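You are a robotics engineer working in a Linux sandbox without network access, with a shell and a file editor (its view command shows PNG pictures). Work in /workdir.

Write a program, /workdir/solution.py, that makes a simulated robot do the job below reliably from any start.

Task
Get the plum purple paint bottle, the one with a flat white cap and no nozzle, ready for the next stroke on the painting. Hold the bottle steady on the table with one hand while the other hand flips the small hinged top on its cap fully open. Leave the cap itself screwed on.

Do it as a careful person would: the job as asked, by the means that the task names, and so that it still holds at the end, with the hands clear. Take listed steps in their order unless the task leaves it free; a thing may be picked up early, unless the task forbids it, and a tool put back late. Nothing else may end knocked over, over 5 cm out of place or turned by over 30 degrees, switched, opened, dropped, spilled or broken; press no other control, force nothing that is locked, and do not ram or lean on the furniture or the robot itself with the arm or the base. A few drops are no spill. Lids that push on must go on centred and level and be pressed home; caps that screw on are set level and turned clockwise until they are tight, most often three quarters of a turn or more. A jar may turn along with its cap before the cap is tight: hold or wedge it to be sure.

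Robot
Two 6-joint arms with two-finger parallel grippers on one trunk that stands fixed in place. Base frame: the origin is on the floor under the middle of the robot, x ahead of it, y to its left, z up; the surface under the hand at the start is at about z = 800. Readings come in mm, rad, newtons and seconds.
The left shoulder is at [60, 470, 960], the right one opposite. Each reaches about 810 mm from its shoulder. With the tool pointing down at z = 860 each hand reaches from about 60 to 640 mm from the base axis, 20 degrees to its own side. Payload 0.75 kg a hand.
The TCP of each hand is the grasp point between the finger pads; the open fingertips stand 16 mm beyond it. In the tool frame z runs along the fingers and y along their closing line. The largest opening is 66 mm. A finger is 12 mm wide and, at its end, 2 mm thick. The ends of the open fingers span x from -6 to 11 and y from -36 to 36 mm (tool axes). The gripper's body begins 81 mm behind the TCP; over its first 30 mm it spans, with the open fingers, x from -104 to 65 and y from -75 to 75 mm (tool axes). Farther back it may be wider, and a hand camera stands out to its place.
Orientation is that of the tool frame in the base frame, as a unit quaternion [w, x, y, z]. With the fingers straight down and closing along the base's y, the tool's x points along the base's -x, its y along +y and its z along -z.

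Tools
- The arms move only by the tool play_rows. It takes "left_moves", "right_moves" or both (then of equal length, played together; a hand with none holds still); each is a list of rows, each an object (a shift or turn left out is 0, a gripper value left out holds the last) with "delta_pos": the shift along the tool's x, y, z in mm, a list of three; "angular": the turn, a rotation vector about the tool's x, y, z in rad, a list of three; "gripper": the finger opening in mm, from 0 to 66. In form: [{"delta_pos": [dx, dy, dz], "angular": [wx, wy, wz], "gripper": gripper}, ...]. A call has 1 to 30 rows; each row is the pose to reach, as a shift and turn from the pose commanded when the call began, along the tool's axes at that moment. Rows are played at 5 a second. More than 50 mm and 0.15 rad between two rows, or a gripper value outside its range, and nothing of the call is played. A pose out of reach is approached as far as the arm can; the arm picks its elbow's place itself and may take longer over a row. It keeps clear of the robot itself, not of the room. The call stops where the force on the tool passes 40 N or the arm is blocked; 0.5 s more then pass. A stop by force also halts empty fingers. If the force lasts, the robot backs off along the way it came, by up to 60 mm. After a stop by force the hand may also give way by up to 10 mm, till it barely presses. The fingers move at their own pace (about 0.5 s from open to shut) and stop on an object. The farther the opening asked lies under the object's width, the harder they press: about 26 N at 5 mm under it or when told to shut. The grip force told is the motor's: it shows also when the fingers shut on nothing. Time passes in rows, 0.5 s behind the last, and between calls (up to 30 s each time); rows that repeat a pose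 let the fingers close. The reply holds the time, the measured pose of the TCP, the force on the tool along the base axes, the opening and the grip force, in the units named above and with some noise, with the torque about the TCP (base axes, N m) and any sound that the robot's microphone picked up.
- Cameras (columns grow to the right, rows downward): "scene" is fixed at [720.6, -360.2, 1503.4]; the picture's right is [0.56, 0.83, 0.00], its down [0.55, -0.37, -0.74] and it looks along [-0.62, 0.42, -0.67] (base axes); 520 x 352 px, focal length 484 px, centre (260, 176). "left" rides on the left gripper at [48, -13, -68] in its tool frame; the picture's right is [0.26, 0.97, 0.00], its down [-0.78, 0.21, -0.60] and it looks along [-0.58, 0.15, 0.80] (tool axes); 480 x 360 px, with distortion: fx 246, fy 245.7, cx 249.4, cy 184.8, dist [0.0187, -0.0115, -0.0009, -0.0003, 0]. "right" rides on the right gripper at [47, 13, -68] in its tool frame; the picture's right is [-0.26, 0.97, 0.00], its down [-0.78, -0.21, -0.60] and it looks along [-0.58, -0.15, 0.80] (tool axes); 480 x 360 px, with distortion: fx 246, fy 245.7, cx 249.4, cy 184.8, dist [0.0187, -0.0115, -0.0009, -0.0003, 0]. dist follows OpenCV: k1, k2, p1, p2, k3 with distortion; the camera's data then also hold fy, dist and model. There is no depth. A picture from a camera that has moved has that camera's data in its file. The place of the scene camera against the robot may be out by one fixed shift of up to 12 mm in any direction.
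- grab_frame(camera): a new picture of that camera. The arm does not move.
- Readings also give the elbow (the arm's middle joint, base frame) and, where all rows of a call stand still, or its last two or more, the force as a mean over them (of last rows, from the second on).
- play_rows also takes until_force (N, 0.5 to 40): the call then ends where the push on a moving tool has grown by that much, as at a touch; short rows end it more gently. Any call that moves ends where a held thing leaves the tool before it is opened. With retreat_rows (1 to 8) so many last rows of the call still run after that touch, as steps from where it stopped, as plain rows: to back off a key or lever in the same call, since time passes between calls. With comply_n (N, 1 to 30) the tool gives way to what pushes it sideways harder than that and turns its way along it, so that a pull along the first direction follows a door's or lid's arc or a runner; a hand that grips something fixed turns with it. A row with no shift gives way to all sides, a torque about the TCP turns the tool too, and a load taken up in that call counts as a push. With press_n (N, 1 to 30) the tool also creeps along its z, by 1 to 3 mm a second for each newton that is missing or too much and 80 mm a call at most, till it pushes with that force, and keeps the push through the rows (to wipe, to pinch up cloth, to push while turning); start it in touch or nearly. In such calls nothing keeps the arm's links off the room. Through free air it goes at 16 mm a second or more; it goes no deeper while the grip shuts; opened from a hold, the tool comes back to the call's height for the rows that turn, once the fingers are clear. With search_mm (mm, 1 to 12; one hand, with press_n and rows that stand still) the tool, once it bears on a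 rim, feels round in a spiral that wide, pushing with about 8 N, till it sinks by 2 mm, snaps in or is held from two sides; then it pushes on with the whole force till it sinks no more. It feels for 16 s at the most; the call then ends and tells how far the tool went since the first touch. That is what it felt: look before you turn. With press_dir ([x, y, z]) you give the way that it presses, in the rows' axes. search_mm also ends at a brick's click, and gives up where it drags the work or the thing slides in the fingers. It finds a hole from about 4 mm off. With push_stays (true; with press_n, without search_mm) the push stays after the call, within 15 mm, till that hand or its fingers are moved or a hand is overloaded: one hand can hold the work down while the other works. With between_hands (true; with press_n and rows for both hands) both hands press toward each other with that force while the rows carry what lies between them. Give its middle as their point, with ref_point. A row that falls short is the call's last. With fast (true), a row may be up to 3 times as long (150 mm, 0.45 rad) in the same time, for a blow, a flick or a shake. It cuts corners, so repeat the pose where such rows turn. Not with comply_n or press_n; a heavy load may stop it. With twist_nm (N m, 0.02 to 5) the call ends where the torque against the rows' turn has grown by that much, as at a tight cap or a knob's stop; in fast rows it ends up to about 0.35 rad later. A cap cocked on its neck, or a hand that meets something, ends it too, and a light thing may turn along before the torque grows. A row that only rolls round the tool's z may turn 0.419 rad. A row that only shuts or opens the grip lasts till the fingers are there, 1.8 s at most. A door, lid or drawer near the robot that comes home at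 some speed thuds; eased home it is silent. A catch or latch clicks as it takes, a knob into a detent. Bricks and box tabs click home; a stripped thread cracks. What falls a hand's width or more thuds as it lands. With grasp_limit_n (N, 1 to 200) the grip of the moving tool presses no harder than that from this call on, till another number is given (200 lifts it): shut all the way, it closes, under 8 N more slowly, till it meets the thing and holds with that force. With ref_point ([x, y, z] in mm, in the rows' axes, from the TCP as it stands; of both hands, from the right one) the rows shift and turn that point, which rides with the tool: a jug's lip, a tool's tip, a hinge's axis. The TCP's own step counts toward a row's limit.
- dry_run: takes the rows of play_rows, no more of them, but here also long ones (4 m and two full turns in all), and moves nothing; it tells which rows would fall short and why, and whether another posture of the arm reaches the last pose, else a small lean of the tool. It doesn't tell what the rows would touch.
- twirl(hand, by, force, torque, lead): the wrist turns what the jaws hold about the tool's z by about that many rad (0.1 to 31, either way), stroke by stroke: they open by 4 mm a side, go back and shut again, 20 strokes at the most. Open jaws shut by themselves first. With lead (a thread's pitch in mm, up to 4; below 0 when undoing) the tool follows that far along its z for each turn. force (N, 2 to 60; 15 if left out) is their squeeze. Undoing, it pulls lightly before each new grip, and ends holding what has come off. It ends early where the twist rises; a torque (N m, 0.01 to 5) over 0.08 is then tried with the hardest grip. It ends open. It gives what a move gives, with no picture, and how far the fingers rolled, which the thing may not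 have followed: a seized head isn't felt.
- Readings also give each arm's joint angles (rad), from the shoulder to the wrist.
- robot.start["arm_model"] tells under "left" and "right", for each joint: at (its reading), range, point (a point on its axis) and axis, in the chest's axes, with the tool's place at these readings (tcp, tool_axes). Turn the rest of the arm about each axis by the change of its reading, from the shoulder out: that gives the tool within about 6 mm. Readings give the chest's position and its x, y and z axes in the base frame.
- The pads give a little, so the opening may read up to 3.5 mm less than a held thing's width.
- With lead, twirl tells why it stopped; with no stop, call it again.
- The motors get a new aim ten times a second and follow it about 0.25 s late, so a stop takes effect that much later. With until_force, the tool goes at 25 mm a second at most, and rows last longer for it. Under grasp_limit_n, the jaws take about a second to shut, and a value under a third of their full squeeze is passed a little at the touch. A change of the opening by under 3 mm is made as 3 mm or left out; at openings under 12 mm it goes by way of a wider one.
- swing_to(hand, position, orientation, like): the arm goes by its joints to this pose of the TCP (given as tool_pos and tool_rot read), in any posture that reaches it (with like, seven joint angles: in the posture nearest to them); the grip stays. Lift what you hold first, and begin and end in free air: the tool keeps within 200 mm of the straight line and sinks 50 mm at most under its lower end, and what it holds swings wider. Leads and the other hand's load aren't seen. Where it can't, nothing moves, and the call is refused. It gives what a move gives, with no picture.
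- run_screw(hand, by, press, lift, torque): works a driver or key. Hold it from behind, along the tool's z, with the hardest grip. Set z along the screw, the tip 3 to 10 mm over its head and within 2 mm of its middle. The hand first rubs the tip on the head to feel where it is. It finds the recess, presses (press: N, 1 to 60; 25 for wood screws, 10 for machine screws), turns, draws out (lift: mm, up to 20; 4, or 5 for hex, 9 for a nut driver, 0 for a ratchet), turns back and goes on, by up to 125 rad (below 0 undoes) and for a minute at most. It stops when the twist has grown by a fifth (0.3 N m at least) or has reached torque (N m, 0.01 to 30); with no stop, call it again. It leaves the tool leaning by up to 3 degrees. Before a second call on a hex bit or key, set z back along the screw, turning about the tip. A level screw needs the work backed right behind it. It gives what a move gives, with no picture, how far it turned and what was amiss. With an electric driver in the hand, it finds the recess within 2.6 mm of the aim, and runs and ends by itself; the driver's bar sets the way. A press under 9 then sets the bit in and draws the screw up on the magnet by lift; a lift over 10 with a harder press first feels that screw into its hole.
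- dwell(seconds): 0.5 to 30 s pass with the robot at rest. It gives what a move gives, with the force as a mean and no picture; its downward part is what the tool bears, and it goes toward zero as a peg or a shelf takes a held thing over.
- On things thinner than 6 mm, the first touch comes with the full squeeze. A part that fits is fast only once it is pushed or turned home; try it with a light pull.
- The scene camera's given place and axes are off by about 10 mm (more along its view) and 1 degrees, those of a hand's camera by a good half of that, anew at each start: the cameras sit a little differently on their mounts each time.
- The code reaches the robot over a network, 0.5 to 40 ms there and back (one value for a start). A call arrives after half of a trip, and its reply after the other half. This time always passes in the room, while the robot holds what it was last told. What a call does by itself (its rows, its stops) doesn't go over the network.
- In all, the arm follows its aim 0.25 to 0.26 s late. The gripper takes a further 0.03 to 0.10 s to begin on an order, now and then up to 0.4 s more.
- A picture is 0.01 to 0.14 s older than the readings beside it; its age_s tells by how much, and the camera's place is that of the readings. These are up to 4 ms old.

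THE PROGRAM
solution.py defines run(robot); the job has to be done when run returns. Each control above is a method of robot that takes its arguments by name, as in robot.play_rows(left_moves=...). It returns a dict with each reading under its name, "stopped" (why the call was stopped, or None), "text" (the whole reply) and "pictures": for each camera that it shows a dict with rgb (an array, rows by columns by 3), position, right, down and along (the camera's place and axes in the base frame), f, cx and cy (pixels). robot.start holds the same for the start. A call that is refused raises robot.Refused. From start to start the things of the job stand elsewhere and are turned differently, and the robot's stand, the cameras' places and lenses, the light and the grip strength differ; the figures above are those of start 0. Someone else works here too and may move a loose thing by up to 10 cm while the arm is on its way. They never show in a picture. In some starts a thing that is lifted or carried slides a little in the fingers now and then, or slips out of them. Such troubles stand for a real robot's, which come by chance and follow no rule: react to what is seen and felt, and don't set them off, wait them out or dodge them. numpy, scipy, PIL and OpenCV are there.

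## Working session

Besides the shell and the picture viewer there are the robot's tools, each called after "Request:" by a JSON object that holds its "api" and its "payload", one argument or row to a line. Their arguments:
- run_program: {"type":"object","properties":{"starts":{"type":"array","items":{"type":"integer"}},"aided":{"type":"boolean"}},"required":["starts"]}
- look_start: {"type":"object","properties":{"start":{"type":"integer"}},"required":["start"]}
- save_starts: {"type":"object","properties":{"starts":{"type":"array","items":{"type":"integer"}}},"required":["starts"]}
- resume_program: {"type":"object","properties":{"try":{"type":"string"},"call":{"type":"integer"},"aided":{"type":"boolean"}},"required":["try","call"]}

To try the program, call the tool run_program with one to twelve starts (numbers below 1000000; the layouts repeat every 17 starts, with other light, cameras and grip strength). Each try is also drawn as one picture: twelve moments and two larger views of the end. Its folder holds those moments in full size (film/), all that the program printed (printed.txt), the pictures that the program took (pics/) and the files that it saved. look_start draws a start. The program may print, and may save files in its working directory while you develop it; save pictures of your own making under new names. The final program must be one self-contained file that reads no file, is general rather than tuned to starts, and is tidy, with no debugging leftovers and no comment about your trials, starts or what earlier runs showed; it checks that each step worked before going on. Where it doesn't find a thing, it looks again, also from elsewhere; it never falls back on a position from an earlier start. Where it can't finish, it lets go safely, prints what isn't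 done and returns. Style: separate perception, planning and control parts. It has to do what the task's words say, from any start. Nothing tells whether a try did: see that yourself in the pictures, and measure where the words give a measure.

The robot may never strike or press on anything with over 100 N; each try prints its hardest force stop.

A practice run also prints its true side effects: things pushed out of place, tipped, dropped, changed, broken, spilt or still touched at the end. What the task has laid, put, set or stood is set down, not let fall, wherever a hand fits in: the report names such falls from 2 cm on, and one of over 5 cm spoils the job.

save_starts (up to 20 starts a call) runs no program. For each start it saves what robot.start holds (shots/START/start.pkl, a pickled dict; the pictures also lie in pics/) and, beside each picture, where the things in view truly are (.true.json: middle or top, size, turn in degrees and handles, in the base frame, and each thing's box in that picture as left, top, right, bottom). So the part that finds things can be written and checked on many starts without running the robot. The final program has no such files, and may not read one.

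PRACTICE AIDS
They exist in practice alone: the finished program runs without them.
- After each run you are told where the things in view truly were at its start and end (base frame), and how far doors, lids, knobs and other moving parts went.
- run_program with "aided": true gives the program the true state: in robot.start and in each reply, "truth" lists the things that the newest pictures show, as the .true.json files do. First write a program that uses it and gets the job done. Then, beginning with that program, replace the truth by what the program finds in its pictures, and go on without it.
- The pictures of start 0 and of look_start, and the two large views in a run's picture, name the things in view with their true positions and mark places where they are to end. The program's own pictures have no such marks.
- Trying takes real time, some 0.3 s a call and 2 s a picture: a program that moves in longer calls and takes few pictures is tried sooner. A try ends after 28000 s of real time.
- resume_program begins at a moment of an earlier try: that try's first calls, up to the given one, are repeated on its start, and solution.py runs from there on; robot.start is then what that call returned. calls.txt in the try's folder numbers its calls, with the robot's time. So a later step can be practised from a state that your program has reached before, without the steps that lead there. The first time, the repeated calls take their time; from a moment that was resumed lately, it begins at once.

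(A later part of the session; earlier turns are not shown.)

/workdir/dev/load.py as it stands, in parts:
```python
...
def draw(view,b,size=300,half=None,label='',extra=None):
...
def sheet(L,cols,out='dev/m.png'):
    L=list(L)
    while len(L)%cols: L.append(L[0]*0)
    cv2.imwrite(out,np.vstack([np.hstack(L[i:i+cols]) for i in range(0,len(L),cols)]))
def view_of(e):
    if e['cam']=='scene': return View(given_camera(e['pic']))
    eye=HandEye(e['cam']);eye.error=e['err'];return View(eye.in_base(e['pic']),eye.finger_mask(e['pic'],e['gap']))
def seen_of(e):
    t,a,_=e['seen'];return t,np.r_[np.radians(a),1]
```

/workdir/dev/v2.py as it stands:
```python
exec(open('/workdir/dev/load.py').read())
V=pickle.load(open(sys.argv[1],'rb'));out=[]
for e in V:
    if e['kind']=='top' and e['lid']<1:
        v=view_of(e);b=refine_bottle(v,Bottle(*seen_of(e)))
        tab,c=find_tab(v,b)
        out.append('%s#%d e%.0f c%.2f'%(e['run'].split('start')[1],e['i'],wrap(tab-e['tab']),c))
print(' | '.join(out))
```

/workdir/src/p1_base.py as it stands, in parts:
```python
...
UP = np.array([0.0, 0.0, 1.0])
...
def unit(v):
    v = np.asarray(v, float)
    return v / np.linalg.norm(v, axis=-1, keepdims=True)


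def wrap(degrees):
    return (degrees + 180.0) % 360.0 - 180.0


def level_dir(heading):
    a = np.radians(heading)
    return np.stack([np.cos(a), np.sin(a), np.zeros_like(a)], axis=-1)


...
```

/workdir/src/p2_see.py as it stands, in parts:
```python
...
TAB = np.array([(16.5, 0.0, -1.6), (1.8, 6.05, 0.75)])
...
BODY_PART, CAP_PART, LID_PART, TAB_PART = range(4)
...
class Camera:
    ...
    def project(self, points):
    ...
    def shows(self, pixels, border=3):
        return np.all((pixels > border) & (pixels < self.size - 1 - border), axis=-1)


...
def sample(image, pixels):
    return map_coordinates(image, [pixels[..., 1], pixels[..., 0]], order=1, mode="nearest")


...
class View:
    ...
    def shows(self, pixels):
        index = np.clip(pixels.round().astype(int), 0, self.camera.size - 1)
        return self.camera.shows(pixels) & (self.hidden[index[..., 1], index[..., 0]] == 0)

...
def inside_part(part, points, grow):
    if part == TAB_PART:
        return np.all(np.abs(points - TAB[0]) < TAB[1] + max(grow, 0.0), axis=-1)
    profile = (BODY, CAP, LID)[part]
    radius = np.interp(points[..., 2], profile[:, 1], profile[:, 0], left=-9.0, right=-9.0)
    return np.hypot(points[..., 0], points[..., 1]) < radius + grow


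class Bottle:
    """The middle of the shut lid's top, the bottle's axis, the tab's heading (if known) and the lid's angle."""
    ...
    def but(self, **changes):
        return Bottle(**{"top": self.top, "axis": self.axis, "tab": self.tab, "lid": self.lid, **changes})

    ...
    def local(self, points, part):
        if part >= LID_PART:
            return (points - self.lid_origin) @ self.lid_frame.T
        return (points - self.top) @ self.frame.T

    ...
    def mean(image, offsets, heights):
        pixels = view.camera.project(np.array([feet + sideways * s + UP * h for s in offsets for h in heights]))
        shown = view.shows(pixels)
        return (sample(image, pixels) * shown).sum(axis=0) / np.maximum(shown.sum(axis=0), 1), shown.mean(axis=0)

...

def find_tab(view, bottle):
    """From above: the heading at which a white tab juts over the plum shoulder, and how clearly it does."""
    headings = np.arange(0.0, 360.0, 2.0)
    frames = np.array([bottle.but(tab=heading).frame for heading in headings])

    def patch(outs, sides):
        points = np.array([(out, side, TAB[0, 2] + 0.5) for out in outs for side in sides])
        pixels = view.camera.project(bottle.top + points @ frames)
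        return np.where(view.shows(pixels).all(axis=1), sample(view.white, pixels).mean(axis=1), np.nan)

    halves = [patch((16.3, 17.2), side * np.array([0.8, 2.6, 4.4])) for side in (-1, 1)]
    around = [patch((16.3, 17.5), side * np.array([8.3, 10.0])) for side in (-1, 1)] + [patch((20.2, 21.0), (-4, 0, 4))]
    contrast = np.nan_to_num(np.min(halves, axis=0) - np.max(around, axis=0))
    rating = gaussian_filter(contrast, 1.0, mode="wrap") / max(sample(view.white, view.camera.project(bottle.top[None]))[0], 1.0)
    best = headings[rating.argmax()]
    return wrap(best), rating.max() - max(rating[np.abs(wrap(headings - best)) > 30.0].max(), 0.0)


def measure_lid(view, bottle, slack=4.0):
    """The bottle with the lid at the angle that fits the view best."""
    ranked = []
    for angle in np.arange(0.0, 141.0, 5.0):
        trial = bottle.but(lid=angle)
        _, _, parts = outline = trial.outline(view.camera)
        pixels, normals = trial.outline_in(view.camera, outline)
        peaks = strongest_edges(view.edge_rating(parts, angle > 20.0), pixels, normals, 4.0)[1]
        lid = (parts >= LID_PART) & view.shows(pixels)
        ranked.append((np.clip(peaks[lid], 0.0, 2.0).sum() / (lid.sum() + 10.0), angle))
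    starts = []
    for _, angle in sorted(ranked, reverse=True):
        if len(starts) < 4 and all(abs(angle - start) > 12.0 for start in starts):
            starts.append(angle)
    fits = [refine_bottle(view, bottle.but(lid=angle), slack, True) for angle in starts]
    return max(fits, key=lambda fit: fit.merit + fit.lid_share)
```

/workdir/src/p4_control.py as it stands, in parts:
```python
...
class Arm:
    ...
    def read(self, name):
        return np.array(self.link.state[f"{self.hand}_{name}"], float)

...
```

View /workdir/dev/m.png

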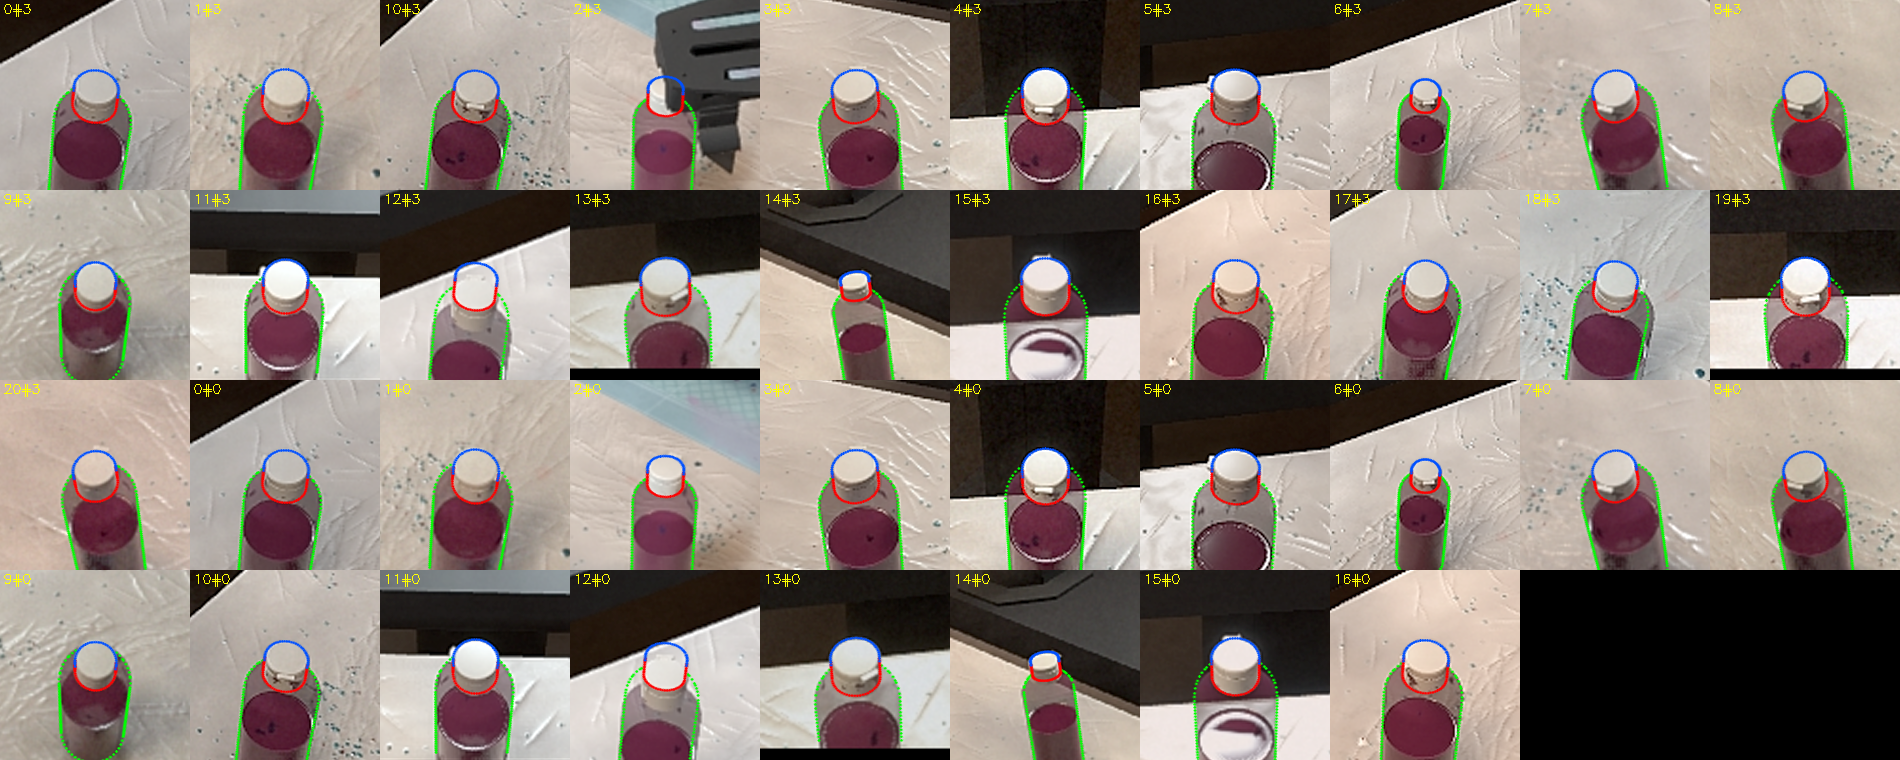

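```bash
cd /workdir && python - <<'EOF'
s=open('/workdir/src/p2_see.py').read()
a=s.index('def find_tab');b=s.index('def measure_lid')
s=s[:a]+'''def find_tab(view, bottle):
    """From above: the heading at which a white tab juts over the plum shoulder, and how clearly it does."""
    headings = np.arange(0.0, 360.0, 2.0)
    frames = np.array([bottle.but(tab=heading).frame for heading in headings])

    def patch(radii, angles):
        points = np.array([r * level_dir(float(a)) + UP * TAB[0, 2] for r in radii for a in angles])
        spots = bottle.top + points @ frames
        behind = spots + 18.0 * unit(spots - view.camera.position)
        pixels = view.camera.project(spots)
        usable = view.shows(pixels).all(axis=1) & (inside_part(CAP_PART, bottle.local(behind, CAP_PART), 0.0).mean(axis=1) < 0.6)
        return np.where(usable, sample(view.white, pixels).mean(axis=1), np.nan)

    halves = [patch((16.8, 17.6), side * np.array([7, 11, 15])) for side in (-1, 1)]
    around = [patch((17.2, 18.2), side * np.array([27, 32])) for side in (-1, 1)] + [patch((20.3, 21.0), (-12, 0, 12))]
    contrast = np.nan_to_num(np.min(halves, axis=0) - np.max(around, axis=0))
    lid_white = max(sample(view.white, view.camera.project(bottle.top[None]))[0], 1.0)
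    rating = gaussian_filter(contrast, 1.0, mode="wrap") / lid_white
    best = headings[rating.argmax()]
    return wrap(best), rating.max() - max(rating[np.abs(wrap(headings - best)) > 30.0].max(), 0.0)


'''+s[b:]
open('/workdir/src/p2_see.py','w').write(s)
EOF
python dev/v2.py dev/views.pkl
cat > dev/v5.py <<'EOF'
exec(open('/workdir/dev/load.py').read())
from multiprocessing import Pool
V=pickle.load(open(sys.argv[1],'rb'));jobs=[];last={}
for e in V:
    if e['cam']!=e['flipper']: continue
    key=(e['run'],'top' if e['kind']=='top' else 'side')
    if e['seen'] and e['lid']<1: last[key]=seen_of(e)
    if key in last and e['kind'] in sys.argv[2].split(','): jobs.append((e,last[key]))
def f(j):
    e,(t,a)=j;v=view_of(e);t0=time.time();b=measure_lid(v,Bottle(t,a,e['tab']));t0=time.time()-t0
    tag=e['run'].split('start')[1]+'#%d'%e['i']
    return tag,e['lid'],b.lid,b.cap_share,b.body_share,b.lid_share,np.linalg.norm(b.top-t),t0,draw(v,b,size=240,half=int(42*246/np.linalg.norm(b.top-v.camera.position)),label='%s %.0f/%.0f s%.2f'%(tag,b.lid,e['lid'],b.lid_share))
R=Pool(2).map(f,jobs)
print(len(R),np.mean([r[7] for r in R]));print(' | '.join('%s %.0f:%+.0f %.1f/%.1f/%.1f d%.0f'%(r[0],r[1],r[2]-r[1],*r[3:7]) for r in R))
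R.sort(key=lambda r:-abs(r[2]-r[1]));sheet([r[-1] for r in R[:24]],8)
EOF
OMP_NUM_THREADS=1 python dev/v5.py dev/views.pkl out,top
```

```text
0#7 e-1 c0.42 | 0#26 e-1 c0.38 | 1#7 e-2 c0.14 | 1#27 e-2 c0.29 | 10#7 e57 c0.00 | 10#22 e58 c0.00 | 2#7 e-10 c0.00 | 2#24 e-10 c0.00 | 3#7 e1 c0.21 | 3#22 e1 c0.33 | 4#7 e0 c0.42 | 4#24 e2 c0.65 | 5#7 e-1 c0.34 | 5#25 e-1 c0.50 | 6#7 e20 c0.00 | 6#24 e18 c0.00 | 7#7 e-12 c0.00 | 7#24 e-145 c0.06 | 8#7 e-24 c0.00 | 8#25 e-25 c0.00 | 9#7 e-141 c0.00 | 9#22 e-140 c0.00 | 11#7 e-2 c0.29 | 11#22 e1 c0.63 | 12#7 e2 c0.31 | 12#22 e2 c0.39 | 13#7 e-28 c0.00 | 13#24 e-28 c0.00 | 14#7 e-175 c0.00 | 14#22 e-2 c0.20 | 15#7 e0 c0.29 | 15#22 e1 c0.38 | 16#7 e109 c0.00 | 16#23 e109 c0.00 | 17#7 e-1 c0.27 | 17#25 e-3 c0.28 | 18#7 e64 c0.20 | 18#24 e73 c0.17 | 19#7 e-10 c0.00 | 19#24 e-10 c0.00 | 20#7 e-1 c0.22 | 20#22 e1 c0.37
126 0.7200619701355223
0#7 -0:-0 1.0/1.0/1.0 d0 | 0#26 -0:-6 1.0/1.0/1.0 d2 | 0#58 130:+3 1.0/0.8/1.0 d5 | 0#60 130:-2 0.9/0.5/0.9 d4 | 0#62 130:-3 0.9/0.5/0.9 d5 | 0#68 130:-106 0.9/0.6/0.9 d10 | 1#7 -0:-1 1.0/0.9/1.0 d0 | 1#27 -0:-0 1.0/0.9/0.9 d0 | 1#61 130:+1 0.7/0.2/0.7 d3 | 1#63 130:+1 0.8/0.8/0.8 d2 | 1#65 130:-113 0.6/0.6/0.4 d5 | 1#71 130:-163 1.0/0.8/1.0 d8 | 10#7 -0:-6 1.0/1.0/1.0 d1 | 10#22 -0:-3 1.0/1.0/1.0 d1 | 10#53 130:+1 0.9/0.6/0.9 d1 | 10#55 130:-0 0.9/0.7/0.8 d2 | 10#57 130:-1 0.8/0.8/0.8 d3 | 10#63 130:-146 0.9/0.7/0.9 d1 | 2#7 -0:-1 1.0/1.0/1.0 d0 | 2#24 -0:+1 1.0/0.8/1.0 d0 | 2#55 130:-2 0.7/0.2/0.8 d2 | 2#57 130:+1 0.8/0.7/0.9 d2 | 2#59 130:+1 0.7/0.6/1.0 d2 | 2#65 130:-137 0.9/0.8/0.8 d2 | 3#7 -0:+1 0.9/1.0/0.9 d0 | 3#22 -0:+1 0.9/0.9/0.9 d0 | 3#51 130:-5 0.8/0.6/0.7 d1 | 3#53 130:-1 0.9/0.7/0.9 d1 | 3#55 130:-4 0.8/0.7/0.8 d0 | 3#59 130:-1 0.8/0.9/0.8 d2 | 4#7 -0:+3 1.0/1.0/1.0 d0 | 4#24 -0:+2 1.0/0.9/1.0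 d1 | 4#56 130:+1 0.8/0.3/0.9 d2 | 4#58 130:-1 0.7/0.8/0.9 d3 | 4#60 130:-1 0.8/0.6/0.8 d4 | 4#66 130:+3 0.8/0.9/0.8 d4 | 5#7 -0:-6 1.0/1.0/1.0 d1 | 5#25 -0:-4 1.0/0.9/1.0 d1 | 5#54 130:-0 0.7/0.6/0.7 d4 | 5#56 130:-1 0.8/0.6/0.8 d4 | 5#58 130:-4 0.8/0.6/0.8 d3 | 5#64 130:-1 0.9/0.9/0.8 d2 | 6#7 -0:+1 1.0/1.0/1.0 d0 | 6#24 -0:+3 1.0/0.9/1.0 d0 | 6#56 130:+0 0.7/0.3/0.8 d3 | 6#58 130:+1 0.8/0.7/0.8 d2 | 6#60 130:-1 0.8/0.7/1.0 d2 | 6#66 130:-9 0.7/0.8/0.6 d3 | 7#7 -0:-13 1.0/1.0/1.0 d1 | 7#24 -0:+0 1.0/0.8/1.0 d0 | 7#55 130:+1 0.8/0.1/0.9 d4 | 7#57 130:+1 0.8/0.9/0.8 d3 | 7#59 130:+0 0.8/0.8/0.8 d4 | 7#65 130:+0 0.9/0.8/0.8 d5 | 8#7 -0:+1 1.0/1.0/1.0 d0 | 8#25 -0:+7 1.0/1.0/1.0 d1 | 8#56 130:+1 0.8/0.3/0.8 d1 | 8#58 130:+0 0.8/0.5/0.7 d2 | 8#60 130:-0 0.9/0.6/0.9 d2 | 8#66 130:-130 1.0/0.7/1.0 d4 | 9#7 -0:-9 1.0/1.0/1.0 d5 | 9#22 -0:+8 1.0/0.8/1.0 d1 | 9#51 130:-0 1.0/0.7/1.0 d5 | 9#53 130:-2 0.9/0.6/0.8 d2 | 9#55 130:-1 0.8/0.6/0.7 d2 | 9#61 130:-2 0.9/0.7/0.9 d1 | 11#7 -0:-8 1.0/1.0/1.0 d1 | 11#22 -0:-5 1.0/1.0/1.0 d1 | 11#49 130:-2 0.7/0.7/0.7 d4 | 11#51 130:-8 0.7/0.7/0.7 d4 | 11#53 130:-3 0.8/0.7/0.9 d3 | 11#57 130:+1 0.9/1.0/0.9 d3 | 12#7 -0:-1 1.0/1.0/1.0 d0 | 12#22 -0:+1 1.0/0.9/1.0 d1 | 12#51 130:+3 0.9/0.5/0.9 d2 | 12#53 130:-1 0.9/0.7/0.9 d2 | 12#55 130:-0 0.8/0.5/0.8 d1 | 12#61 130:-1 0.9/0.9/0.9 d4 | 13#7 -0:+5 1.0/1.0/1.0 d0 | 13#24 -0:+3 1.0/0.9/1.0 d0 | 13#53 130:-0 0.8/0.7/0.9 d2 | 13#55 130:+0 0.8/0.6/0.8 d3 | 13#57 130:+2 0.8/0.7/0.8 d4 | 13#63 130:-111 0.9/0.7/0.9 d10 | 14#7 -0:-8 0.9/1.0/0.9 d1 | 14#22 -0:-5 1.0/0.9/1.0 d1 | 14#51 130:+1 1.0/0.8/1.0 d1 | 14#53 130:-5 0.8/0.6/0.7 d2 | 14#55 130:-4 0.8/0.7/0.7 d1 | 14#61 130:+1 0.9/0.9/0.9 d2 | 15#7 -0:-4 1.0/1.0/1.0 d1 | 15#22 -0:-7 1.0/1.0/1.0 d3 | 15#53 130:-1 0.9/0.3/1.0 d2 | 15#55 130:-1 0.9/0.6/1.0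 d1 | 15#57 130:-1 0.9/0.4/0.9 d1 | 15#63 130:-10 0.9/0.9/0.8 d1 | 16#7 -0:-2 1.0/1.0/1.0 d1 | 16#23 -0:-6 1.0/1.0/1.0 d2 | 16#52 130:-2 0.9/0.6/0.9 d5 | 16#54 130:+1 0.8/0.7/0.8 d3 | 16#56 130:-2 0.9/0.6/0.9 d3 | 16#60 130:-104 0.9/0.6/0.9 d13 | 17#7 -0:-8 1.0/1.0/1.0 d1 | 17#25 -0:-6 1.0/0.9/0.9 d2 | 17#54 130:+1 1.0/0.7/1.0 d1 | 17#56 130:-3 0.9/0.7/0.9 d1 | 17#58 130:-3 0.9/0.6/0.9 d2 | 17#62 130:-128 0.9/0.8/0.9 d2 | 18#7 -0:-6 0.9/0.9/0.9 d1 | 18#24 -0:-4 0.9/0.9/0.9 d1 | 18#55 130:+1 0.7/0.0/0.7 d2 | 18#57 130:+1 0.8/0.8/0.8 d1 | 18#59 130:-1 0.9/0.6/0.9 d3 | 18#65 130:-145 0.9/0.8/0.9 d2 | 19#7 -0:-4 1.0/1.0/1.0 d1 | 19#24 -0:+1 1.0/1.0/1.0 d0 | 19#55 130:-0 0.7/0.2/0.8 d2 | 19#57 130:+1 0.8/0.8/0.9 d2 | 19#59 130:-1 0.8/0.7/0.9 d3 | 19#65 130:+4 0.9/0.9/0.9 d1 | 20#7 -0:-4 1.0/1.0/1.0 d1 | 20#22 -0:-2 1.0/1.0/1.0 d1 | 20#51 130:+0 0.9/0.4/0.8 d2 | 20#53 130:-1 0.9/0.7/0.9 d1 | 20#55 130:-4 0.9/0.6/0.8 d1 | 20#59 130:-1 0.9/1.0/0.9 d2
```

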